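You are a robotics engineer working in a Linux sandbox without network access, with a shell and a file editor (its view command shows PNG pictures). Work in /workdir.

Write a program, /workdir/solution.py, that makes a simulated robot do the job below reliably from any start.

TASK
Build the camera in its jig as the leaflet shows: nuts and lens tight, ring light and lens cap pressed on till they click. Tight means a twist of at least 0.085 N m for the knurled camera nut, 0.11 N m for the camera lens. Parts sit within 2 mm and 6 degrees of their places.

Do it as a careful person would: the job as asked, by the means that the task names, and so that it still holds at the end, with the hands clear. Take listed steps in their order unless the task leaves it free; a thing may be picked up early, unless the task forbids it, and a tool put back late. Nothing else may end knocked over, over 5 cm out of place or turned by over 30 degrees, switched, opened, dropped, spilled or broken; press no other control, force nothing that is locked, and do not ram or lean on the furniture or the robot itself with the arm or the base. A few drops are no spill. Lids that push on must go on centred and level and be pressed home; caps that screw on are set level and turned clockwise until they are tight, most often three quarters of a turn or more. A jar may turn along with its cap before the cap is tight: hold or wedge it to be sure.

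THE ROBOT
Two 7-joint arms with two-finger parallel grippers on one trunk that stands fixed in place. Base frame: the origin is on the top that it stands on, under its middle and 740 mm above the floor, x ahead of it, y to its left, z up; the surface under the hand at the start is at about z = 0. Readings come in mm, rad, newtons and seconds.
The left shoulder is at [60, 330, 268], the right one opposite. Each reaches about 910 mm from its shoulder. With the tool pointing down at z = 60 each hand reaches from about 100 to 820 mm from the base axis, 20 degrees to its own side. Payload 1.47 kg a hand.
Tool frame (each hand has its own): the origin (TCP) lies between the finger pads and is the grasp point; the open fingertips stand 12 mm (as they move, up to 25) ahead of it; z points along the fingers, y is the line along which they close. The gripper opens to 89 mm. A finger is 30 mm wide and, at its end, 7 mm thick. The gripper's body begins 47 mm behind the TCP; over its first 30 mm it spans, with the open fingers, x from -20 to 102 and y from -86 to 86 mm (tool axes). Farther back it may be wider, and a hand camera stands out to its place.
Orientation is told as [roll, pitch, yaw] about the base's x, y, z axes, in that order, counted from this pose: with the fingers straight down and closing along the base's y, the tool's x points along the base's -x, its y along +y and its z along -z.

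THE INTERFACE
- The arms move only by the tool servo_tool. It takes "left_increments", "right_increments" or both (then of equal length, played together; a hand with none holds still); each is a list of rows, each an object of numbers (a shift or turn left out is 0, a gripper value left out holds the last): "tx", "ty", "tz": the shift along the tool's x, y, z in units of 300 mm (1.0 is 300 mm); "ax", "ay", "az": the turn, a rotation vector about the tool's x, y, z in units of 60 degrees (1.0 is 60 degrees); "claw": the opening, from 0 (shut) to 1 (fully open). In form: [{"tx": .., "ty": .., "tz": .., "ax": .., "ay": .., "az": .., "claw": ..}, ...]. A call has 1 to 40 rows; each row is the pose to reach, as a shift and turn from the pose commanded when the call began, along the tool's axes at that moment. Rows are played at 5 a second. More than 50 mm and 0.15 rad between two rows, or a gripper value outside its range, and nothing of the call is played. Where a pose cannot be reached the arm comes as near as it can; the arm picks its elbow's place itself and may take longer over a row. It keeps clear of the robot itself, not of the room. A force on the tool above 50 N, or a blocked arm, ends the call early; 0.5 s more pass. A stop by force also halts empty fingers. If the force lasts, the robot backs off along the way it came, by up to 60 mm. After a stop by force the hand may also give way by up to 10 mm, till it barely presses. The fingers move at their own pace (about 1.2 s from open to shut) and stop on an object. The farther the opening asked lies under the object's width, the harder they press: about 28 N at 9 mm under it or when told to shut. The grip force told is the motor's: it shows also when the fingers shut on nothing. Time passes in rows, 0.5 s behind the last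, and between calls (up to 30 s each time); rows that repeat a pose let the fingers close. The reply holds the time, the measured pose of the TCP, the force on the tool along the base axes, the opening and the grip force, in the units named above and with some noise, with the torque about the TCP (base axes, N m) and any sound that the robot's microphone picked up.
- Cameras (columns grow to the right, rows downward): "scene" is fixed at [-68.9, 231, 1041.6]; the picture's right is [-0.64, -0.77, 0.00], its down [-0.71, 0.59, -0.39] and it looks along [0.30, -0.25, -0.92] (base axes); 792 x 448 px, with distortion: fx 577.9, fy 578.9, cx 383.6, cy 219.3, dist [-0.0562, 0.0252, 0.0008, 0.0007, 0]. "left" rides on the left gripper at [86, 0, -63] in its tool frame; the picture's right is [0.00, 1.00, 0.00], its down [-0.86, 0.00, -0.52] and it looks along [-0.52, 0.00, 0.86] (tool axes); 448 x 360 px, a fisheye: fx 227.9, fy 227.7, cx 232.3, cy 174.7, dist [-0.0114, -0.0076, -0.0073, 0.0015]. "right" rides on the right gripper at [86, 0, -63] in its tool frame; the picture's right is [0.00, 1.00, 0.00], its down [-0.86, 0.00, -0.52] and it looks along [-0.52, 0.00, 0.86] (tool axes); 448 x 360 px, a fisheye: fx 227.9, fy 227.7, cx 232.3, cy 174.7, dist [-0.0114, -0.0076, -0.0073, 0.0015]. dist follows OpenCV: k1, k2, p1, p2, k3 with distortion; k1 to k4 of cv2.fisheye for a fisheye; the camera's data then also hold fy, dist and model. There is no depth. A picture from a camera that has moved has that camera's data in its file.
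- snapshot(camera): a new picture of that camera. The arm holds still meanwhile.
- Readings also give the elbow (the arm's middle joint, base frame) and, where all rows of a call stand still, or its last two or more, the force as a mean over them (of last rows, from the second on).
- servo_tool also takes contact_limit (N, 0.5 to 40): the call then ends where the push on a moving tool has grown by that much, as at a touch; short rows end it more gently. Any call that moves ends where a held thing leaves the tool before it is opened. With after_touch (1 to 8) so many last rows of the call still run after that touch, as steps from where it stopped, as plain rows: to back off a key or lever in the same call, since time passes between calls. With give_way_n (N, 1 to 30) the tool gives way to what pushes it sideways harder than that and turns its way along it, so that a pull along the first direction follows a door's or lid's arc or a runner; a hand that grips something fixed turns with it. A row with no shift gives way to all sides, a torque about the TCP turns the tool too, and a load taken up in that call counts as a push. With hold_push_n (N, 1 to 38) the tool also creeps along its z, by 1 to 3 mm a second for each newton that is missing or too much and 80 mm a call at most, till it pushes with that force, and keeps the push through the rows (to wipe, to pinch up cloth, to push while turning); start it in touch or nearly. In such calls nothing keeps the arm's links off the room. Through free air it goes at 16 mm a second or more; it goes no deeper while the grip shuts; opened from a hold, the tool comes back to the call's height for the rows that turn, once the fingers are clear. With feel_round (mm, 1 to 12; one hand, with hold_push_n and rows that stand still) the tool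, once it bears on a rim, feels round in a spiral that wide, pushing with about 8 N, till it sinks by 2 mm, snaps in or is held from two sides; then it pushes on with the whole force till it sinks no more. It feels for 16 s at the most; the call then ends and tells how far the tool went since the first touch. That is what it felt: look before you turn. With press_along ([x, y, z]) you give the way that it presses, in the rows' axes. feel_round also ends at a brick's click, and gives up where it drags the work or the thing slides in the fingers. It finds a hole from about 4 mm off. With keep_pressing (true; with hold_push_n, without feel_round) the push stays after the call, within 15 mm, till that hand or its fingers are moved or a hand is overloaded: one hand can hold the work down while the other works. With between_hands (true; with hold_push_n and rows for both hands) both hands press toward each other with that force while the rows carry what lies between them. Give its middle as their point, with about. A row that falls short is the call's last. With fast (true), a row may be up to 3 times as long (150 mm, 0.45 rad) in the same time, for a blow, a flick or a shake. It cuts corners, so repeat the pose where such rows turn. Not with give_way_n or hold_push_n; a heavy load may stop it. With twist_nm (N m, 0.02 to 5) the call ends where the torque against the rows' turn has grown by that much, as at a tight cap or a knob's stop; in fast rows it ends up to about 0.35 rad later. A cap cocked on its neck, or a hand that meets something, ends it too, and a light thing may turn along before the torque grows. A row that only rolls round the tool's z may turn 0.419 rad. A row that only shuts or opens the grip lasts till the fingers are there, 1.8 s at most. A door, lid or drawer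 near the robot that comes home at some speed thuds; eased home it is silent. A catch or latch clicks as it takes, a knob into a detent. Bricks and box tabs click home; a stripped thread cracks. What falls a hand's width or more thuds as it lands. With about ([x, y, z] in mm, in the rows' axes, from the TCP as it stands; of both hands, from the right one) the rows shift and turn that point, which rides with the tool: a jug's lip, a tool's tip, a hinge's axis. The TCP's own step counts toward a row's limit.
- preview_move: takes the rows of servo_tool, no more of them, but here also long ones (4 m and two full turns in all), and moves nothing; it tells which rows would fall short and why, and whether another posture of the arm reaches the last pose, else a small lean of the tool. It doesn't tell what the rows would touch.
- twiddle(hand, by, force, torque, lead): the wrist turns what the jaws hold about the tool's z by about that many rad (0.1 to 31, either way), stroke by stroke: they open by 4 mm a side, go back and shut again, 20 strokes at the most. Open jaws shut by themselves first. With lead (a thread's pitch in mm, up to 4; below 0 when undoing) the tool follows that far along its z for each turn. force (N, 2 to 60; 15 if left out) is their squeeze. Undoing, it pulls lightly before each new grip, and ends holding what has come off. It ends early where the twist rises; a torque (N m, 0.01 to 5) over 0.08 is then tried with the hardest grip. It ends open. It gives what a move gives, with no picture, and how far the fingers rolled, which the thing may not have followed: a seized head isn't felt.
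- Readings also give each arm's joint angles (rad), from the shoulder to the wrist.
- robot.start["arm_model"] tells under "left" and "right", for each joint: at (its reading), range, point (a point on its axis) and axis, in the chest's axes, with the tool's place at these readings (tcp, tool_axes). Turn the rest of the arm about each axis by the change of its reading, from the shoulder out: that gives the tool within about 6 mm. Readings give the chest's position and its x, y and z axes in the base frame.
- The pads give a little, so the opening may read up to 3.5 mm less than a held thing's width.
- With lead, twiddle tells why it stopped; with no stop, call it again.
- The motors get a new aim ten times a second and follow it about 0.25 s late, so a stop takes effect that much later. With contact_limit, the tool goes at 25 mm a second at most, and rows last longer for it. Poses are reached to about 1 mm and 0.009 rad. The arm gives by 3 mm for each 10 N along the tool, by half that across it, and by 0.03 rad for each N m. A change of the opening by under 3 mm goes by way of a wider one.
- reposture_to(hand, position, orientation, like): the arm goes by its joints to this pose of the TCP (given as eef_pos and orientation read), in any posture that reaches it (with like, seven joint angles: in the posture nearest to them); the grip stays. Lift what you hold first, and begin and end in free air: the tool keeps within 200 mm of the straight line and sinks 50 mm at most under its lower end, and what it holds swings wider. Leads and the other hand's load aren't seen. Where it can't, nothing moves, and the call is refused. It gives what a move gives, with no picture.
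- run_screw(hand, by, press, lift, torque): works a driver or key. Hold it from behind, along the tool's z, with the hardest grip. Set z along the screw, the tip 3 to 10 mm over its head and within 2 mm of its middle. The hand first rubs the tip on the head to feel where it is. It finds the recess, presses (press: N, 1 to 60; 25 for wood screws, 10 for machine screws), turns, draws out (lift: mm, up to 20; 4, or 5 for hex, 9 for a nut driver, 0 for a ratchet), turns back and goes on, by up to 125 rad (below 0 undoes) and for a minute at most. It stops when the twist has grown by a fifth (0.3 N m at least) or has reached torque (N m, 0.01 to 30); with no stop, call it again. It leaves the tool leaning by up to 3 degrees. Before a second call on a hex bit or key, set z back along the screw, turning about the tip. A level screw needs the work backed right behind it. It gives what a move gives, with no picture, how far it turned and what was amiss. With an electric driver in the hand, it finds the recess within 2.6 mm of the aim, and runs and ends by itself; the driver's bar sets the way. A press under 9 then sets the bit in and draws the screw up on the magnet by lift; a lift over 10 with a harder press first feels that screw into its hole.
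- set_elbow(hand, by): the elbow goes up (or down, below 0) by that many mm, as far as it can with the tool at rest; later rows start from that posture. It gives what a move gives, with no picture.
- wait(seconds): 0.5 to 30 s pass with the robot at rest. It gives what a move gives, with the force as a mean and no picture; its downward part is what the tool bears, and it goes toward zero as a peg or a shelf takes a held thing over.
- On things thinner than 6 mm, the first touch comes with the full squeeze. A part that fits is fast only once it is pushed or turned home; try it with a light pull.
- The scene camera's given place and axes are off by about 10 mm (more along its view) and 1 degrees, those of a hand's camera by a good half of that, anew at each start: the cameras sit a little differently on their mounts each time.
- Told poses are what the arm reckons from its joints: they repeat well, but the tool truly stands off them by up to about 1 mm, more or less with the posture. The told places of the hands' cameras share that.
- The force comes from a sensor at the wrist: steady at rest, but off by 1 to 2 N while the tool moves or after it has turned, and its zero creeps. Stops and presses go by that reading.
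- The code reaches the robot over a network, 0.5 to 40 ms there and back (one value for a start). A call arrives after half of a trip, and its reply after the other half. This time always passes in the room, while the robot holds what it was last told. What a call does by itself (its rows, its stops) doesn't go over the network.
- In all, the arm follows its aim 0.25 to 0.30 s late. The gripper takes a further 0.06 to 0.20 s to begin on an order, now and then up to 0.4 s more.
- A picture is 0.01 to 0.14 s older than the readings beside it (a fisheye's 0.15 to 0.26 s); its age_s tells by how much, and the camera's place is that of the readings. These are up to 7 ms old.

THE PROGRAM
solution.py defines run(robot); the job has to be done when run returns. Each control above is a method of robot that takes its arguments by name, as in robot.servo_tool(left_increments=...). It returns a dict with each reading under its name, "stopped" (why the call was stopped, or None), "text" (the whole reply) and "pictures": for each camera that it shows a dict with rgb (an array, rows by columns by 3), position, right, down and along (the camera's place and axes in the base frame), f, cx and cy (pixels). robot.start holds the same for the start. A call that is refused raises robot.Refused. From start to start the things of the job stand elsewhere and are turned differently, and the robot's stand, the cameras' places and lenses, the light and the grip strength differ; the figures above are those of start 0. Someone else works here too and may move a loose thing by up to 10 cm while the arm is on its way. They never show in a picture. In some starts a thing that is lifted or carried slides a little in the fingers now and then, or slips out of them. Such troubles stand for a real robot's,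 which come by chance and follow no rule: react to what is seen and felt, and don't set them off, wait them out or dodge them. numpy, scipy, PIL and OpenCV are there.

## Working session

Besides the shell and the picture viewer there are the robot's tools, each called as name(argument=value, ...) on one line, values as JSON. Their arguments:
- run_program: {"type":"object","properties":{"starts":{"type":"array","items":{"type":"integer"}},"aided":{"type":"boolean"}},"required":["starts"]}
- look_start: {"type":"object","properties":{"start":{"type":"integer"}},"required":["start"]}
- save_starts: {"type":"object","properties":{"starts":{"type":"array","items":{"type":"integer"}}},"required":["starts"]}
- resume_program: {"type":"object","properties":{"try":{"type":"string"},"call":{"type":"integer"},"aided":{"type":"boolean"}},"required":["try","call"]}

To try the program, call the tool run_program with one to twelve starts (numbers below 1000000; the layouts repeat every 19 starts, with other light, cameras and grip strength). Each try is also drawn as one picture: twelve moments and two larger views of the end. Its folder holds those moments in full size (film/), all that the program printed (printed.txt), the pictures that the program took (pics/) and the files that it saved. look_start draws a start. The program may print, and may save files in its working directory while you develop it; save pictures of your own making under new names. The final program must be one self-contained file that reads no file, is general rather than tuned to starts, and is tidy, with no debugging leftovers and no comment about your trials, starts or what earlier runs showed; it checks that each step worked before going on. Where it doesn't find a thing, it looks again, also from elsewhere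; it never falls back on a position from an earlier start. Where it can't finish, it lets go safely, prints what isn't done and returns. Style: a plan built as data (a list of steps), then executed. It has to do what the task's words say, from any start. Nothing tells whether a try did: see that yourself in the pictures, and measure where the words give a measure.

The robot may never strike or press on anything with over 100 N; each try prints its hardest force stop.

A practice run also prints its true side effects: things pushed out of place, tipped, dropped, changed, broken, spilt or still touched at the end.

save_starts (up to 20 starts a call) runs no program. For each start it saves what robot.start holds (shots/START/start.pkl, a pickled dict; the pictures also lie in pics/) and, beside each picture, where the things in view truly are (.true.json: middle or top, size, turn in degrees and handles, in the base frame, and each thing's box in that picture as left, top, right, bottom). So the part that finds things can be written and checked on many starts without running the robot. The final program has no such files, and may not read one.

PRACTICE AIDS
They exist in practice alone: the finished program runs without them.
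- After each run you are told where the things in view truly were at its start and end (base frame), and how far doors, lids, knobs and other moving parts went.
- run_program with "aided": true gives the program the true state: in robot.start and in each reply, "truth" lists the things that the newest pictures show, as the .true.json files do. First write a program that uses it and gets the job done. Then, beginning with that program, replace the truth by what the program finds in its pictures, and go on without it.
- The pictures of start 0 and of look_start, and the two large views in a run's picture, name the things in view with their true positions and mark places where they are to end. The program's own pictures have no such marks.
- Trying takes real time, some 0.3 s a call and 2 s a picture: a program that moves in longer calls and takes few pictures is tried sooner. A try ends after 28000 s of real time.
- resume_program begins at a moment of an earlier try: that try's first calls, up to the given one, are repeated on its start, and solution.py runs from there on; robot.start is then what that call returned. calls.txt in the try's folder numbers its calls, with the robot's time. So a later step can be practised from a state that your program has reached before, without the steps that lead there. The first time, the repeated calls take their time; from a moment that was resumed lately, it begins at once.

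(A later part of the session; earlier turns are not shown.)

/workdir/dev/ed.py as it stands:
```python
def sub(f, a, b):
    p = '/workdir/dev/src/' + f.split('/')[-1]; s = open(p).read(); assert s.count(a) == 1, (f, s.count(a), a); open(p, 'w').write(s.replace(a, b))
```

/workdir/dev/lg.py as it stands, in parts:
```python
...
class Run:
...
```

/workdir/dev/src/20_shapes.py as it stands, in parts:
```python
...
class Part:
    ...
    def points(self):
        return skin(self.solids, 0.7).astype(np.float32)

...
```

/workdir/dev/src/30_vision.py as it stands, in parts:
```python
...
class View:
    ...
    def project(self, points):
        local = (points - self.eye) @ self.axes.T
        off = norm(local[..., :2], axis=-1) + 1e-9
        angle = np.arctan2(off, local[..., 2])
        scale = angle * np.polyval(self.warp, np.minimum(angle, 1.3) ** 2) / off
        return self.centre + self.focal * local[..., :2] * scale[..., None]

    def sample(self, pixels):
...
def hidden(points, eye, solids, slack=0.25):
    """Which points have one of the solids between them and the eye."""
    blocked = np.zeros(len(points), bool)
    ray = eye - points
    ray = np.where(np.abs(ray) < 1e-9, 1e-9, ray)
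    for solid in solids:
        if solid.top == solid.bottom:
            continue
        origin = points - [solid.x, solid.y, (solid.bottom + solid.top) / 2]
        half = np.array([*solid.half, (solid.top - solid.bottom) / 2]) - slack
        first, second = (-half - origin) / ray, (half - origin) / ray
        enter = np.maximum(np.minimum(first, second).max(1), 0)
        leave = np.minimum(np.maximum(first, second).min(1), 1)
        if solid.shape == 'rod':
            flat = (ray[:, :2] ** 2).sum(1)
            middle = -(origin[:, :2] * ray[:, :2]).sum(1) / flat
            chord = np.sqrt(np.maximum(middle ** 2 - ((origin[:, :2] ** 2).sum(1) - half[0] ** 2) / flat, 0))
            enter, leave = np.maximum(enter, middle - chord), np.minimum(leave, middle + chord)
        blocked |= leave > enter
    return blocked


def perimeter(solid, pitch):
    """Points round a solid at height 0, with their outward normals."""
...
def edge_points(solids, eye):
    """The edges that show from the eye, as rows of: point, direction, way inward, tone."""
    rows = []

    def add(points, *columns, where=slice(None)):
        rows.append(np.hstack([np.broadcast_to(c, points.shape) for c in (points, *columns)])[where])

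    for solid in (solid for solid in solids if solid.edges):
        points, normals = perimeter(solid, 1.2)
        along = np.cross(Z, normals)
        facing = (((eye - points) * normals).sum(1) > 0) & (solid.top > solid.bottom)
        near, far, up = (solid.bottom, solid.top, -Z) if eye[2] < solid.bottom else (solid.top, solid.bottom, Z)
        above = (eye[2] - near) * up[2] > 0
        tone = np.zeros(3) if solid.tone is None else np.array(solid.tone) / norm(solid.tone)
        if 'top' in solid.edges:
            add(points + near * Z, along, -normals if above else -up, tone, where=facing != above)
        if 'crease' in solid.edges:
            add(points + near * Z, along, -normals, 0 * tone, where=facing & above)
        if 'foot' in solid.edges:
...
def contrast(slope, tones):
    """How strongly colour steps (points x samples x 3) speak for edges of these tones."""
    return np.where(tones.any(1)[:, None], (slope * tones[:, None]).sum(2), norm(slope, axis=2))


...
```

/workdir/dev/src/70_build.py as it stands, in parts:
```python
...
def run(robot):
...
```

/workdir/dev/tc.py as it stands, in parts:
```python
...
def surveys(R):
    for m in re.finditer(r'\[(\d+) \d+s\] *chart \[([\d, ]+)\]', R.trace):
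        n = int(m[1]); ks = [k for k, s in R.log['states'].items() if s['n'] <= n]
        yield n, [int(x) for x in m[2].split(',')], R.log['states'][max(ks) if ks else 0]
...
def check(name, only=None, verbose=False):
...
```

```bash
cd /workdir/dev; for f in tp.py dr.py tc.py tk.py lg.py ed.py util.py hl.sh sq.sh; do echo "#### $f"; cat $f; done; ls /workdir; ls /workdir/runs 2>/dev/null | tail -40
```

```text
#### tp.py
# offline: chart + close look + plan on the drop experiment's end states
exec(open('/workdir/dev/dr.py').read())
class FakeRobot:
    class Refused(Exception): pass
    def __init__(self): self.start = pickle.load(open('/workdir/shots/0/start.pkl', 'rb'))
def err(th, T):
    t = min([t for t in T if t['name'] == TRUE[th.part.name]], key=lambda t: norm(t['centre'] - th.middle), default=None)
    if not t: return 'no truth', None
    e = th.middle - t['centre']; bad = norm(e) > 4 or tilt_error(th, t) > 9
    return ('BAD ' + str(e.round()) if bad else '') + f" {math.degrees(lean(th.pose)):.0f}/{t['tilt']}", t
def describe(b, th):
    step = next(s for s in PLAN if s.part is th.part); t0 = time.process_time()
    m, direct = b.choose(th, step); dt = f'{time.process_time() - t0:.0f}s'
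    return 'NONE ' + dt if m is None else f"{'seat' if direct else 'rest%.0f' % math.degrees(lean(m.goal))} c{m.cost:.1f} g{th.part.grips.index(m.grip)} {dt}"
if __name__ == '__main__':
  for name in sys.argv[1:]:
    R = Run('027_start' + name); ns = final(R); k = max(R.log['states']); st = R.log['states'][k]; T = true_things(R, ns)
    b = Builder(FakeRobot()); b.feasible = lambda *a: True; b.bench = bench_of(st); t0 = time.process_time()
    b.bench.built = [Thing(s.part, b.bench.jig.pose @ shift(*s.at, s.seat)) for s in PLAN[:k]]
    waiting = [PARTS[p] for p in st['waiting']]; b.bench.chart([R.view(n) for n in ns], waiting)
    out = []
    for th in [t for t in b.bench.loose if t.part.grips]:
        waiting.remove(th.part); e, t = err(th, T)
        if 'BAD' in e: out.append(th.part.name + ' ' + e)
    print('==', name, f'{time.process_time() - t0:.0f}s', 'missing', [p.name for p in waiting], out, flush=True)
    for nm, c, cs in closes(R):
        part = next(p for p in PARTS.values() if TRUE.get(p.name) == nm)
        if part.name not in st['waiting']: continue
        V = [R.view(n) for n in cs]; t0 = time.process_time()
        olds = [t for t in b.bench.loose if t.part is part and norm(t.middle - c) < 25]
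        if olds: b.bench.loose.remove(olds[0])
        th = b.bench.find(V, Overhead(V, b.bench.robot), part, c + [10, 10, 60])
        if not th: print('  ', part.name, 'NOT FOUND', c - b.bench.jig.pose[:3, 3], cs); continue
        others = b.bench.screens(th); th.pose, m = either_way_up(V, part, *refine(V, part, th.pose, 5, others), others)
        print('  ', part.name, err(th, T)[0], 'm%.2f' % m, f'{time.process_time() - t0:.0f}s', cs[0], end=' ')
        th.is_close = True; print(flush=True)
    pickle.dump([(t.part.name, t.pose) for t in b.bench.loose], open(f'/workdir/dev/end_{name}.pkl', 'wb'))
#### dr.py
exec(open('/workdir/dev/tc.py').read().split("if __name__")[0])
DROPS = ['027_start%d' % s for s in (20, 21, 24, 27, 29, 31, 34, 35, 37)]
def final(R):
    m = re.search(r'FINAL SURVEY \[([\d, ]+)\]', R.trace); return m and [int(x) for x in m[1].split(',')]
def closes(R):
    return [(m[1], np.array(eval(m[2])), eval(m[3])) for m in re.finditer(r'CLOSE (.*?) (\[.*?\]) (\[.*?\])', R.trace)]
#### tc.py
# offline regression of the chart on every survey of the logged runs
exec(open('/workdir/dev/lg.py').read())
import re
def surveys(R):
    for m in re.finditer(r'\[(\d+) \d+s\] *chart \[([\d, ]+)\]', R.trace):
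        n = int(m[1]); ks = [k for k, s in R.log['states'].items() if s['n'] <= n]
        yield n, [int(x) for x in m[2].split(',')], R.log['states'][max(ks) if ks else 0]
def bench_of(state):
    b = Bench([h['shoulder'] for h in state['hands']])
    b.jig = Thing(replace(JIG, solids=[Solid(*s) for s in state['solids']]), state['jig'])
    b.loose = [Thing(PARTS[n], p.copy()) for n, p in state['loose']]; b.clutter = state['clutter']
    return b
def true_things(R, ns):
    T = {}
    for n in ns:
        for t in R.info[n]['truth'] or []: T[t['name'], tuple(t['centre'])] = t
    return list(T.values())
def tilt_error(th, t):
    a = math.degrees(lean(th.pose)); e = abs(a - t["tilt"])
    return min(e, abs(180 - a - t["tilt"])) if th.part.reversible else e
def check(name, only=None, verbose=False):
    R = Run(name)
    for n, ns, state in surveys(R):
        if only and n not in only: continue
        b = bench_of(state); V = [R.view(k) for k in ns]; t0 = time.process_time()
        waiting = [PARTS[p] for p in state['waiting']]
        b.chart(V, waiting); T = true_things(R, ns); out = []
        for th in b.loose:
            if not th.part.grips: continue
            waiting.remove(th.part)
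            c = [t for t in T if t['name'] == TRUE[th.part.name]]
            t = min(c, key=lambda t: norm(np.array(t['centre']) - th.middle)) if c else None
            e = th.middle - t['centre'] if t else np.full(3, 999.)
            bad = norm(e[:2]) > 4 or abs(e[2]) > 5 or (t and tilt_error(th, t) > 12)
            if bad or verbose: out.append(f"{th.part.name} {th.middle} err {e} lean {math.degrees(lean(th.pose)):.0f}/{t and t['tilt']}")
        print(name, n, f'{time.process_time() - t0:.0f}s', 'missing', [p.name for p in waiting], *out, sep=' | ', flush=True)
if __name__ == '__main__':
    for name in sys.argv[1:]: check(name)
#### tk.py
# close-up regression: refine + flip test on every logged close look of the given runs
exec(open('/workdir/dev/tc.py').read().split("if __name__")[0])
from collections import defaultdict
def looks(R):
    for m in re.finditer(r'\[(\d+) \d+s\] *refine \(v(\d+) v(\d+)\) (.*?) from \[([^\]]*)\] to \[([^\]]*)\] match ([\d.]+)', R.trace):
        a, b = (np.array(m[k].split(), float) for k in (5, 6)); ks = [k for k, s in R.log['states'].items() if s['n'] <= int(m[1])]
        yield [int(m[2]), int(m[3])], PARTS[m[4]], frame(a[:3], np.radians(a[3:])), frame(b[:3], np.radians(b[3:])), float(m[7]), R.log['states'][max(ks)]
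if __name__ == '__main__':
    S = defaultdict(list)
    for name in sys.argv[1:]:
        R = Run(name)
        for ns, part, start, old, oldmatch, st in looks(R):
            if oldmatch < 0.5: continue
            b = bench_of(st); V = [R.view(n) for n in ns]; others = [t for t in b.screens() if t.part is not part]
            pose, match = refine(V, part, start, 5, others); th = Thing(part, pose); t = R.truth(ns[0], part.name, th.middle) or R.truth(ns[1], part.name, th.middle)
            ev = lambda p, m: (m - .35) * sum(len(shown_edges(v, part.solids, p, others)[0]) for v in V)
            f = refine(V, part, pose @ part.flip, 2, others); e = ev(pose, match), ev(*f)
            S[part.name].append([match - oldmatch, norm((pose - old)[:3, 3]), e[1] / e[0]])
            if t and (tilt_error(th, t) > 4 or norm((pose - old)[:3, 3]) > .7 or not part.reversible and e[1] > .9 * e[0]): print(name, ns, part.name, 'match %.2f/%.2f flip %.2f' % (match, oldmatch, f[1]), 'ev', np.round(e), 'lean %.0f/%d' % (math.degrees(lean(pose)), t['tilt']), th.middle - t['centre'], (pose - old)[:3, 3])
    for k, v in S.items(): v = np.array(v); print(k, len(v), 'dmatch %.2f move %.2f max %.2f flip-ratio mean %.2f max %.2f' % (v[:, 0].mean(), v[:, 1].mean(), v[:, 1].max(), v[:, 2].mean(), v[:, 2].max()))
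#### lg.py
exec(open('/workdir/dev/off.py').read())
PARTS = {p.name: p for p in list(globals().values()) if isinstance(p, Part)}
TRUE = {'shell':'camera shell','power board':'power board','sensor board':'sensor board','ring light':'ring light','lens cap':'lens cap','lens':'camera lens','infrared filter':'infrared filter','nut':'knurled camera nut','front plate':'front plate','spacer':'board spacer'}
class Run:
    def __init__(self, name):
        self.name = name; self.log = pickle.load(open(f'/workdir/runs/{name}/log.pkl', 'rb'))
        self.info = {d['n']: d for d in self.log['views']}; self.files = dict(zip(self.info, sorted((f for f in glob.glob(f'/workdir/runs/{name}/pics/*.png') if '/000_' not in f), key=lambda f: int(f.split('/')[-1].split('_')[0])))); self.trace = open(f'/workdir/runs/{name}/trace.txt').read()
    def rgb(self, n): return cv2.imread(self.files[n])[:, :, ::-1].copy()
    def mount(self, side): return [h['mount'] for h in self.log['states'][min(self.log['states'])]['hands']][side == 'right']
    def view(self, n):
        d = self.info[n]; v = as_view(dict(d, rgb=self.rgb(n), mount=self.mount(d['side']))); v.n = n; return v
    def truth(self, n, name, near):
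        T = [t for t in self.info[n]['truth'] or [] if t['name'] == TRUE.get(name, name)]
        return min(T, key=lambda t: norm(np.array(t['centre']) - near)) if T else None
#### ed.py
def sub(f, a, b):
    p = '/workdir/dev/src/' + f.split('/')[-1]; s = open(p).read(); assert s.count(a) == 1, (f, s.count(a), a); open(p, 'w').write(s.replace(a, b))
#### util.py
import json, glob, cv2, numpy as np
def load(path):
    d = json.load(open(path[:-4] + '.json'))
    d['rgb'] = cv2.imread(path)[:, :, ::-1].copy()
    for k in ('position', 'right', 'down', 'along', 'dist'): d[k] = np.array(d[k], float)
    return d
def proj(pic, P):
    P = np.asarray(P, float) - pic['position']
    x, y, z = P @ pic['right'], P @ pic['down'], P @ pic['along']
    k = pic['dist']
    if pic['model'] == 'fisheye':
        r = np.hypot(x, y) + 1e-9; t = np.arctan2(r, z); t2 = t * t
        s = t * (1 + t2 * (k[0] + t2 * (k[1] + t2 * (k[2] + t2 * k[3])))) / r
        return np.stack([pic['cx'] + pic['f'] * x * s, pic['cy'] + pic['fy'] * y * s], -1)
    x, y = x / z, y / z; r2 = x * x + y * y; s = 1 + r2 * (k[0] + r2 * (k[1] + r2 * k[4]))
    return np.stack([pic['cx'] + pic['f'] * (x * s + 2 * k[2] * x * y + k[3] * (r2 + 2 * x * x)), pic['cy'] + pic['fy'] * (y * s + k[2] * (r2 + 2 * y * y) + 2 * k[3] * x * y)], -1)
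def plane(pic, o, u, v, w, h, res):
    a, b = np.meshgrid((np.arange(int(w / res)) + .5) * res - w / 2, (np.arange(int(h / res)) + .5) * res - h / 2)
    uv = proj(pic, np.asarray(o, float) + a[..., None] * np.asarray(u, float) + b[..., None] * np.asarray(v, float)).astype(np.float32)
    return cv2.remap(pic['rgb'], uv[..., 0], uv[..., 1], cv2.INTER_CUBIC)
def save(name, im): cv2.imwrite('/workdir/pics/' + name + '.png', np.ascontiguousarray(im[:, :, ::-1]) if im.ndim == 3 else im)
def tile(ims, n):
    h = max(i.shape[0] for i in ims); w = max(i.shape[1] for i in ims)
    ims = [np.pad(i, ((0, h - i.shape[0]), (0, w - i.shape[1]), (0, 0))) for i in ims]
    while len(ims) % n: ims.append(np.zeros_like(ims[0]))
    return np.vstack([np.hstack(ims[i:i + n]) for i in range(0, len(ims), n)])
def up(im, s): return cv2.resize(im, None, fx=s, fy=s, interpolation=cv2.INTER_CUBIC)
#### hl.sh
#!/bin/bash
# high-level view of a trace
grep -E "STEP|\] *!|align|refine|<choose|twidd|heard|left the tool|REFUSED|out of reach|fall short|<measure |hold_push|Trace|Error|>start_afresh|>rest_load" /workdir/runs/$1/trace.txt | sed -E 's/ from \[[^]]*\]//; s/ +/ /g; s/-?0\. /0 /g' | cut -c1-${2:-190}
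#### sq.sh
#!/bin/bash
# sq.sh RUN FROM TO [width]: squeezed trace between two call numbers
awk -v a=$2 -v b=$3 '{n=substr($1,2)+0; if (n>=a && n<=b) print}' /workdir/runs/$1/trace.txt | grep -vE ">(close_views|check_load|measure_build|let_go|withdraw|spot|choose|fetch|measure|insert)|<(close_views|measure_build|insert|fetch|spot)|every row is in" | sed -E 's/ +/ /g; s/the force on the tool changed.*/FORCE/; s/-?0\. /0 /g; s/; the commanded pose.*//' | cut -c1-${4:-170}
all_truth.txt
dev
pics
runs
shots
solution.py
start0
022_start14
022_start3
023_start4
023_start7
023_start9
024_start4
025_start0
025_start1
025_start10
025_start12
025_start13
025_start14
025_start16
025_start2
025_start3
025_start5
025_start6
025_start8
026_start0
026_start10
026_start11
026_start12
026_start14
026_start15
026_start17
026_start18
026_start23
026_start26
026_start28
026_start3
027_start20
027_start21
027_start24
027_start25
027_start27
027_start29
027_start31
027_start34
027_start35
027_start37
```

```bash
cd /workdir/dev; cat src_026/35_find.py | sed -n 48,120p; sed -n 1,80p src_026/36_bench.py
```

```text
    def bare(self, places):
        """Whether each of the places looks like the bare floor of a tray."""
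        cells = np.clip(np.rint((places[:, :2] - FIELD[:, 0]) / self.CELL), 0, np.subtract(self.colour.shape[:2], 1))
        ratio = np.log(self.colour[tuple(cells.astype(int).T)] / TRAY_GREY)
        return (ratio.std(1) < 0.05) & (ratio.mean(1) > -0.2)


def nearest_views(views, place, others, count):
    seeing = [view for view in views if view.sees(np.array([place + 15 * Z]), others)[0]]
    return sorted(seeing, key=lambda view: norm(view.eye - place))[:count]


def turns(period, radius, step):
    count = math.ceil(period * radius / (2 * step))
    return [spin(period * k / count) for k in range(count)]


def locate(views, part, place, others=()):
    """The pose of a thing that stands or lies near the place, and how well it matches."""
    step = float(np.clip(part.radius / 9, 2, 8))
    reach, rise = 4 * step, 8 if part.grip else 0

    def fit(stances):
        poses = [frame(place + rise * Z) @ stance for stance in stances]
        pose, _ = search(views, part.solids, poses, (reach, reach, rise), step)
        return refine(views, part, pose, step, others)

    pose, match = fit(turns(2 * math.pi / part.sides, part.radius, step) if part.sides else [np.eye(4)])
    if part.ends and match < 0.6:
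        lying = fit([turn @ part.on_its_side for turn in turns(2 * math.pi, max(part.height / 2, 2 * step), step)])
        if lying[1] > match + 0.15:
            return lying
    return pose, match


def refine(views, part, pose, slack, others=()):
    """Improves a pose that is right to within slack. A broad part may lean on something."""
    lying, turn = lean(pose) > 1, slack / part.radius
    middle = frame(apply(pose, part.height / 2 * Z))

    def fit(start, changes, *tilts):
        poses = [middle @ change @ inv(middle) @ start for change in changes]
        best, _ = search(views, part.solids, poses, (slack, slack, slack if part.grip else 0), slack / 2)
        doubt = [2, 2, 2 if part.grip else 1e-3, *tilts, 0.05 if part.sides else 1e-4]
        return align(views, part.solids, best, doubt, (3, 2, 2), others)

    swings = [spin(angle) for angle in ((-turn, 0, turn) if part.sides or lying else (0,))]
    if lying:
        return fit(pose, swings, 0.1, 0.01)
    level = fit(frame(pose[:3, 3]) @ spin(heading(pose)), swings, 1e-4, 1e-4)
    if not part.grip or part.radius < 15:
        return level
    tilts = [frame(turn=(x, y, 0)) for x, y in itertools.product((-0.24, -0.12, 0, 0.12, 0.24), repeat=2)]
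    leaning = fit(level[0], tilts, 0.1, 0.1)
    return leaning if lean(leaning[0]) > 0.045 and leaning[1] > level[1] + 0.04 else level


def sweep(views, part, stance, place, reach, others):
    """The pose of a large thing that faces the robot somewhere about the place, and how well it matches."""
    views = sorted(views, key=lambda view: norm(view.eye - place))[:6]
    yaw = 0.0
    for step, swings in ((8.0, np.arange(-6, 7) * 0.07), (2.0, np.arange(-2, 3) * 0.02)):
        poses = [frame(place) @ spin(yaw + swing) @ stance for swing in swings]
        pose, _ = search(views, part.solids, poses, (*reach, 0), step)
        place, yaw, reach = (pose @ inv(stance))[:3, 3], heading(pose), (step, step)
    return align(views, part.solids, pose, [2, 2, 1e-3, 1e-4, 1e-4, 0.02], (3, 2, 2), others)


# ---------------------------------------------------------------- what stands on the table

class Bench:
    """The things on the table, as far as they have been seen."""

    def __init__(self, shoulders):
        self.robot = [Thing(ARM_FOOT, shift(x, y)) for x, y, _ in shoulders] + [Thing(MAST, np.eye(4))]
        self.jig = None      # with all that has been built in it
        self.loose = []
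        self.clutter = np.zeros((0, 3))  # points on what is of no known kind
        self.duds = []       # places where a part was thought to be, but was not

    @property
    def things(self):
        return self.robot + [self.jig] + self.loose

    def screens(self, thing=None):
        """The other things that are high enough to hide this one."""
        return [other for other in self.things if other is not thing and other.part is not TRAY]

    def taken(self, part, place):
        """Whether something known leaves no room for such a part at this place."""
        for thing in self.things:
            x, y, _ = np.abs(apply(spin(-heading(thing.pose)), place - thing.pose[:3, 3]))
            if thing.part is LEAFLET:
                near = place[0] > thing.pose[0, 3] + 10 and y < 210
            elif thing is self.jig:
                near = max(x, y) < 38
            elif thing.part is RIB:
                near = part.radius < 20 and x < 5 and y < 19
            else:
                near = thing.part is not TRAY and norm((place - thing.middle)[:2]) < thing.part.radius + part.radius / 2
            if near:
                return True
        return False

    def find(self, views, overhead, part):
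        """Looks for one more part of this kind."""
        spots = [(0.15 * unlike + self.doubt(part, place), place)
                 for place, unlike in overhead.spots(part)[:30] if not self.taken(part, place)]
        best, best_score = None, -0.15
        for doubt, place in sorted(spots, key=lambda spot: spot[0]):
            near = nearest_views(views, place, self.screens(), 4)
            if near and best_score < min(0.35, 0.85 - doubt):
                pose, match = locate(near, part, place, self.screens())
                thing = Thing(part, pose)
                score = match - doubt - 0.15 * thing.lying
                if match > 0.42 and score > best_score and not self.taken(part, thing.middle):
                    best, best_score = thing, score
        if best:
            self.loose.append(best)

    def doubt(self, part, place):
        """What speaks against a part at this place: its distance, duds, and look-alikes that are known there."""
        decoys = [self.clutter] + [apply(tray.pose, [(*at, 0) for at in TRAY_PINS + TRAY_LABEL])
                                   for tray in self.loose if tray.part is TRAY]
        decoy = part.radius < 12 and (norm((np.vstack(decoys) - place)[:, :2], axis=1) < 6).any()
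        duds = sum(norm((place - dud)[:2]) < 10 for dud in self.duds)
        return norm(place - self.jig.middle) / 2000 + 0.2 * (decoy + duds)

    def find_furniture(self, views):
        """Starts the chart afresh, with the leaflet behind the jig and the trays beside it."""
        self.loose = []
        for part, stance, offset, reach in ((LEAFLET, LEAFLET_LEAN, 190 * X, (110, 170)),
                                            (TRAY, np.eye(4), 220 * Y, (100, 80)),
                                            (TRAY, np.eye(4), -220 * Y, (100, 80))):
            pose, match = sweep(views, part, stance, self.jig.pose[:3, 3] + offset, reach, self.things)
            if match > 0.25:
                self.loose.append(Thing(part, pose))

    def chart(self, views, parts):
        """Finds all things afresh; of these parts, the large before the small."""
        self.find_furniture(views)
        overhead = Overhead(views, self.robot + [thing for thing in self.loose if thing.part is LEAFLET])
        for rib in [tray.pose @ place for tray in self.loose if tray.part is TRAY for place in RIB_PLACES]:
            if sum(overhead.bare(apply(rib, [(x, y, 0) for x in (-3, -1, 1, 3)])).all() for y in range(-12, 13, 4)) < 2:
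                self.loose.append(Thing(RIB, rib))
        for part in sorted(parts, key=lambda part: -part.radius):
            self.find(views, overhead, part)
        odd = overhead.oddities()
```

```bash
cd /workdir/dev; cat off.py; cat > tmp.py <<'EOF'
exec(open('/workdir/dev/tc.py').read().split("if __name__")[0])
import cProfile, pstats
R = Run('026_start0'); n = next(surveys(R))[0]
cProfile.run("check('026_start0', [n])", '/tmp/prof')
pstats.Stats('/tmp/prof').sort_stats('cumtime').print_stats(32)
EOF
timeout 500 python tmp.py 2>&1 | cut -c1-170 | head -60
```

```text
import pickle, json, time, sys, glob
import numpy as np
exec(''.join(open(f).read() for f in sorted(glob.glob('/workdir/dev/src/*.py'))))
from util import save, tile, up
np.set_printoptions(precision=2, suppress=True, linewidth=200)
def p6(T): return np.r_[T[:3, 3], np.degrees(turn_of(T))]
def as_view(d):
    v = View(dict(rgb=d['rgb'], cx=d['centre'][0], cy=d['centre'][1], f=d['focal'][0], fy=d['focal'][1], dist=d['warp'][3::-1]), d['tool'], d['gap'], d['mount'])
    v.info = d
    return v
def views(run, tag=None, side=None):
    return [as_view(d) for d in pickle.load(open(f'/workdir/runs/{run}/log.pkl', 'rb')) if (tag is None or d['tag'].startswith(tag)) and (side is None or d.get('side') == side)]
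def truths(start):
    out = {}
    for f in glob.glob(f'/workdir/shots/{start % 19}/pics/*.true.json'):
        for t in json.load(open(f))['things']: out[t['name'], tuple(t['centre'])] = t
    return list(out.values())
def draw(v, things, s=2):
    im = up(v.image.clip(0, 255).astype(np.uint8), s)
    for solids, pose in things:
        for p in shown_edges(v, solids, pose)[2]: im[int(np.clip((p[1] + .5) * s, 0, im.shape[0] - 1)), int(np.clip((p[0] + .5) * s, 0, im.shape[1] - 1))] = (255, 0, 255)
    return im
def mosaic(V, z=5, res=1.5):
    x, y = np.meshgrid(np.arange(700, -100, -res), np.arange(650, -650, -res), indexing='ij')
    P = np.stack([x, y, 0 * x + z], -1); L = []
    for v in V:
        im = v.sample(v.project(P)); seen = v.sees(P[::4, ::4].reshape(-1, 3)).reshape(P[::4, ::4].shape[:2])
        seen = cv2.resize(seen.astype(np.uint8), P.shape[1::-1]) > 0
        d = norm(P - v.eye, axis=-1); d[~seen] = 1e9; L.append((im, d))
    k = np.argmin([d for _, d in L], 0)
    return np.take_along_axis(np.array([im for im, _ in L]), k[None, ..., None], 0)[0].clip(0, 255).astype(np.uint8), sum((d < 520).astype(int) for _, d in L)
026_start0 | 79 | 95s | missing | []
Wed Dec 23 13:41:22 2026    /tmp/prof

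         15634773 function calls in 94.866 seconds

   Ordered by: cumulative time
   List reduced from 329 to 32 due to restriction <32>

   ncalls  tottime  percall  cumtime  percall filename:lineno(function)
        1    0.000    0.000   94.867   94.867 {built-in method builtins.exec}
        1    0.003    0.003   94.867   94.867 <string>:1(<module>)
        1    0.001    0.001   94.864   94.864 <string>:21(check)
        1    0.002    0.002   94.601   94.601 <string>:765(chart)
       12    0.005    0.000   80.650    6.721 <string>:727(find)
       24    0.005    0.000   61.715    2.571 <string>:624(locate)
       81    3.707    0.046   61.255    0.756 <string>:469(search)
       25    0.007    0.000   36.220    1.449 <string>:646(refine)
       51    0.004    0.000   36.170    0.709 <string>:648(fit)
     5354    0.729    0.000   33.904    0.006 <string>:453(shown_edges)
     9098    1.854    0.000   28.360    0.003 <string>:366(sees)
    87630   13.317    0.000   21.841    0.000 <string>:378(hidden)
     5354    1.907    0.000   19.505    0.004 <string>:418(edge_points)
    34735   10.829    0.000   19.318    0.001 <string>:355(project)
   922102   16.349    0.000   16.349    0.000 {method 'reduce' of 'numpy.ufunc' objects}
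      207    0.067    0.000   14.312    0.069 <string>:603(nearest_views)
       54    0.106    0.002    8.751    0.162 <string>:510(align)
        1    0.000    0.000    8.575    8.575 <string>:755(find_furniture)
        3    0.004    0.001    8.574    2.858 <string>:679(sweep)
     5339    1.675    0.000    8.248    0.002 <string>:464(contrast)
      666    0.263    0.000    7.867    0.012 <string>:492(find_edges)
    25722    1.773    0.000    7.521    0.000 <string>:400(perimeter)
     5468    0.822    0.000    6.587    0.001 {built-in method builtins.sum}
        1    0.235    0.235    5.339    5.339 <string>:557(__init__)
   323638    0.333    0.000    5.149    0.000 {method 'sum' of 'numpy.ndarray' objects}
    14019    1.685    0.000    5.112    0.000 <string>:483(<genexpr>)
       12    0.357    0.030    4.335    0.361 <string>:577(spots)
    37610    0.768    0.000    4.013    0.000 <string>:422(add)
    11362    3.979    0.000    3.979    0.000 {remap}
```

```bash
cd /workdir/runs; for r in 026_*; do echo $r $(tail -1 $r/trace.txt); done; cat /workdir/dev/o1.txt /workdir/dev/o2.txt | tail -60
```

```text
026_start0 [592 1314s] real 2471 cpu 171
026_start10 [747 1580s] real 2705 cpu 243
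026_start11 [624 1322s] real 2494 cpu 157
026_start12 [640 1381s] real 2459 cpu 163
026_start14 [744 1552s] real 2885 cpu 316
026_start15 [883 1622s] real 3363 cpu 1124
026_start17 [568 1270s] real 2441 cpu 186
026_start18 [620 1341s] real 2475 cpu 178
026_start23 [586 1330s] real 2391 cpu 153
026_start26 [747 1552s] real 2912 cpu 254
026_start28 [561 1257s] real 2330 cpu 151
026_start3 [672 1376s] real 2640 cpu 198
== 20 410s missing [] ['front plate BAD [-12. -35.  -5.] 0/11', 'lens cap BAD [ 49. 500. -22.] 97/0', 'nut BAD [1. 1. 9.] 0/90']
   sensor board  8/8 m0.68 6s 477 
   shell  18/18 m0.90 4s 482 
   front plate BAD [ 18. 503.  -9.] 169/11 m0.65 20s 487 
   infrared filter  0/0 m0.80 3s 493 
   nut  90/90 m0.56 4s 498 
== 29 468s missing [] ['sensor board BAD [-124. -136.   -4.] 97/0', 'nut BAD [1. 0. 2.] 0/90', 'spacer BAD [ 1. -1. -1.] 33/90', 'spacer BAD [-135.  365.   -2.] 0/90']
   power board  4/4 m0.66 5s 406 
   spacer BAD [-138. -221.    0.] 90/90 m0.69 27s 412 
   spacer BAD [-136.  313.    2.] 0/90 m0.79 8s 418 
   shell BAD [ 3.  4. -0.] 5/5 m0.74 4s 423 
   front plate  7/7 m0.90 6s 429 
   nut  90/90 m0.49 6s 434 
```

```bash
cd /workdir/dev; cat > tmp.py <<'EOF'
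from ed import sub
sub('30_vision.py', '''        local = (points - self.eye) @ self.axes.T
        off = norm(local[..., :2], axis=-1) + 1e-9
        angle = np.arctan2(off, local[..., 2])
        scale = angle * np.polyval(self.warp, np.minimum(angle, 1.3) ** 2) / off
        return self.centre + self.focal * local[..., :2] * scale[..., None]
''', '''        x, y, z = np.tensordot(self.axes, points - self.eye, (1, -1))
        off = np.sqrt(x * x + y * y) + 1e-9
        angle = np.arctan2(off, z)
        scale = angle * np.polyval(self.warp, np.minimum(angle, 1.3) ** 2) / off
        return np.stack([self.centre[k] + self.focal[k] * scale * local for k, local in enumerate((x, y))], -1)
''')
sub('30_vision.py', '''    blocked = np.zeros(len(points), bool)
    ray = eye - points
    ray = np.where(np.abs(ray) < 1e-9, 1e-9, ray)
    for solid in solids:
        if solid.top == solid.bottom:
            continue
        origin = points - [solid.x, solid.y, (solid.bottom + solid.top) / 2]
        half = np.array([*solid.half, (solid.top - solid.bottom) / 2]) - slack
        first, second = (-half - origin) / ray, (half - origin) / ray
        enter = np.maximum(np.minimum(first, second).max(1), 0)
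        leave = np.minimum(np.maximum(first, second).min(1), 1)
        if solid.shape == 'rod':
            flat = (ray[:, :2] ** 2).sum(1)
            middle = -(origin[:, :2] * ray[:, :2]).sum(1) / flat
            chord = np.sqrt(np.maximum(middle ** 2 - ((origin[:, :2] ** 2).sum(1) - half[0] ** 2) / flat, 0))
            enter, leave = np.maximum(enter, middle - chord), np.minimum(leave, middle + chord)
        blocked |= leave > enter
    return blocked


def perimeter''', '''    middles = np.array([(solid.x, solid.y, (solid.bottom + solid.top) / 2) for solid in solids])[..., None]
    halves = np.array([(*solid.half, (solid.top - solid.bottom) / 2) for solid in solids])[..., None] - slack
    ends = np.vstack([points, eye]).T.copy()
    near = (halves > 0) & (middles + halves > ends.min(1, keepdims=True)) & (middles - halves < ends.max(1, keepdims=True))
    ray, blocked = ends[:, -1:] - ends[:, :-1], np.zeros(len(points), bool)
    ray[np.abs(ray) < 1e-9] = 1e-9
    for solid, middle, half in itertools.compress(zip(solids, middles, halves), near.all((1, 2))):
        origin = ends[:, :-1] - middle
        first, second = (-half - origin) / ray, (half - origin) / ray
        enter, leave = np.minimum(first, second).max(0, initial=0), np.maximum(first, second).min(0, initial=1)
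        if solid.shape == 'rod':
            flat = (ray[:2] ** 2).sum(0)
            nearest = -(origin[:2] * ray[:2]).sum(0) / flat
            chord = np.sqrt(np.maximum(nearest ** 2 - ((origin[:2] ** 2).sum(0) - half[0] ** 2) / flat, 0))
            enter, leave = np.maximum(enter, nearest - chord), np.minimum(leave, nearest + chord)
        blocked |= leave > enter
    return blocked


@lru_cache(None)
def perimeter''')
sub('30_vision.py', '''    return np.where(tones.any(1)[:, None], (slope * tones[:, None]).sum(2), norm(slope, axis=2))
''', '''    toned, plain = np.einsum('psc,pc->ps', slope, tones), np.sqrt(np.einsum('psc,psc->ps', slope, slope))
    return np.where(tones.any(1)[:, None], toned, plain)
''')
sub('30_vision.py', "along = np.cross(Z, normals)\n        facing", "along = normals[:, [1, 0, 2]] * [-1, 1, 0]\n        facing")
sub('30_vision.py', "rows.append(np.hstack([np.broadcast_to(c, points.shape) for c in (points, *columns)])[where])", "rows.append(np.hstack([points] + [column + 0 * points for column in columns])[where])")
EOF
python tmp.py; cat > tmp.py <<'EOF'
exec(open('/workdir/dev/tc.py').read().split("if __name__")[0])
import cProfile, pstats
R = Run('026_start0'); n = next(surveys(R))[0]
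_loc = locate
def locate(views, part, place, others=(), heights=(0, 0), tumbled=False):
    t0 = time.process_time(); r = _loc(views, part, place, others, heights, tumbled); print('  ', part.name, place, tumbled, 'm %.2f %.1fs' % (r[1], time.process_time() - t0)); return r
cProfile.run("check('026_start0', [n])", '/tmp/prof')
pstats.Stats('/tmp/prof').sort_stats('tottime').print_stats(12)
EOF
timeout 500 python tmp.py 2>&1 | cut -c1-170 | head -60
```

```text
   shell [200. 294.   0.] False m 0.73 0.9s
   front plate [342.   8.   0.] False m 0.23 1.3s
   front plate [416. 122.   0.] False m 0.29 1.4s
   front plate [412. -96.   0.] False m 0.23 1.3s
   front plate [438. -98.   0.] False m 0.23 1.4s
   front plate [416.  44.   0.] False m 0.27 1.2s
   front plate [ 484. -172.    0.] False m 0.28 1.7s
   front plate [264. 154.   0.] False m 0.19 1.4s
   front plate [444. 154.   0.] False m 0.22 1.1s
   front plate [250.   8.   0.] False m 0.23 1.1s
   front plate [200. -60.   0.] False m 0.38 1.3s
   front plate [ 482. -226.    0.] False m 0.33 1.3s
   front plate [ 510. -200.    0.] False m 0.86 1.3s
   ring light [204. -64.   0.] False m 0.87 0.8s
   power board [420. 328.   0.] False m 0.93 1.3s
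   sensor board [418. 242.   0.] False m 0.87 1.2s
   lens [ 130. -178.    0.] False m 0.67 0.6s
   lens [ 130. -178.    0.] True m 0.62 6.3s
   lens cap [454.  66.   0.] False m 0.94 0.8s
   infrared filter [252.   8.   0.] False m 0.80 1.1s
   nut [236.  52.   0.] False m 0.88 0.8s
   nut [150.  54.   0.] False m 0.80 0.6s
   spacer [264. 154.   0.] False m 0.74 0.8s
   spacer [444. 154.   0.] False m 0.71 0.6s
026_start0 | 79 | 57s | missing | []
Wed Dec 23 13:43:38 2026    /tmp/prof

         9315519 function calls (9315447 primitive calls) in 51.545 seconds

   Ordered by: internal time
   List reduced from 375 to 12 due to restriction <12>

   ncalls  tottime  percall  cumtime  percall filename:lineno(function)
    34735    5.395    0.000   11.086    0.000 <string>:355(project)
    87630    5.191    0.000    9.180    0.000 <string>:378(hidden)
    11362    3.667    0.000    3.667    0.000 {remap}
       28    3.260    0.116    3.260    0.116 {filter2D}
       81    3.182    0.039   30.546    0.377 <string>:470(search)
   468260    2.128    0.000    2.128    0.000 {method 'reduce' of 'numpy.ufunc' objects}
    10678    1.968    0.000    1.968    0.000 {built-in method numpy._core._multiarray_umath.c_einsum}
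   208081    1.853    0.000    1.946    0.000 <string>:49(apply)
     5354    1.811    0.000    5.663    0.001 <string>:418(edge_points)
     9098    1.531    0.000   15.482    0.002 <string>:366(sees)
```

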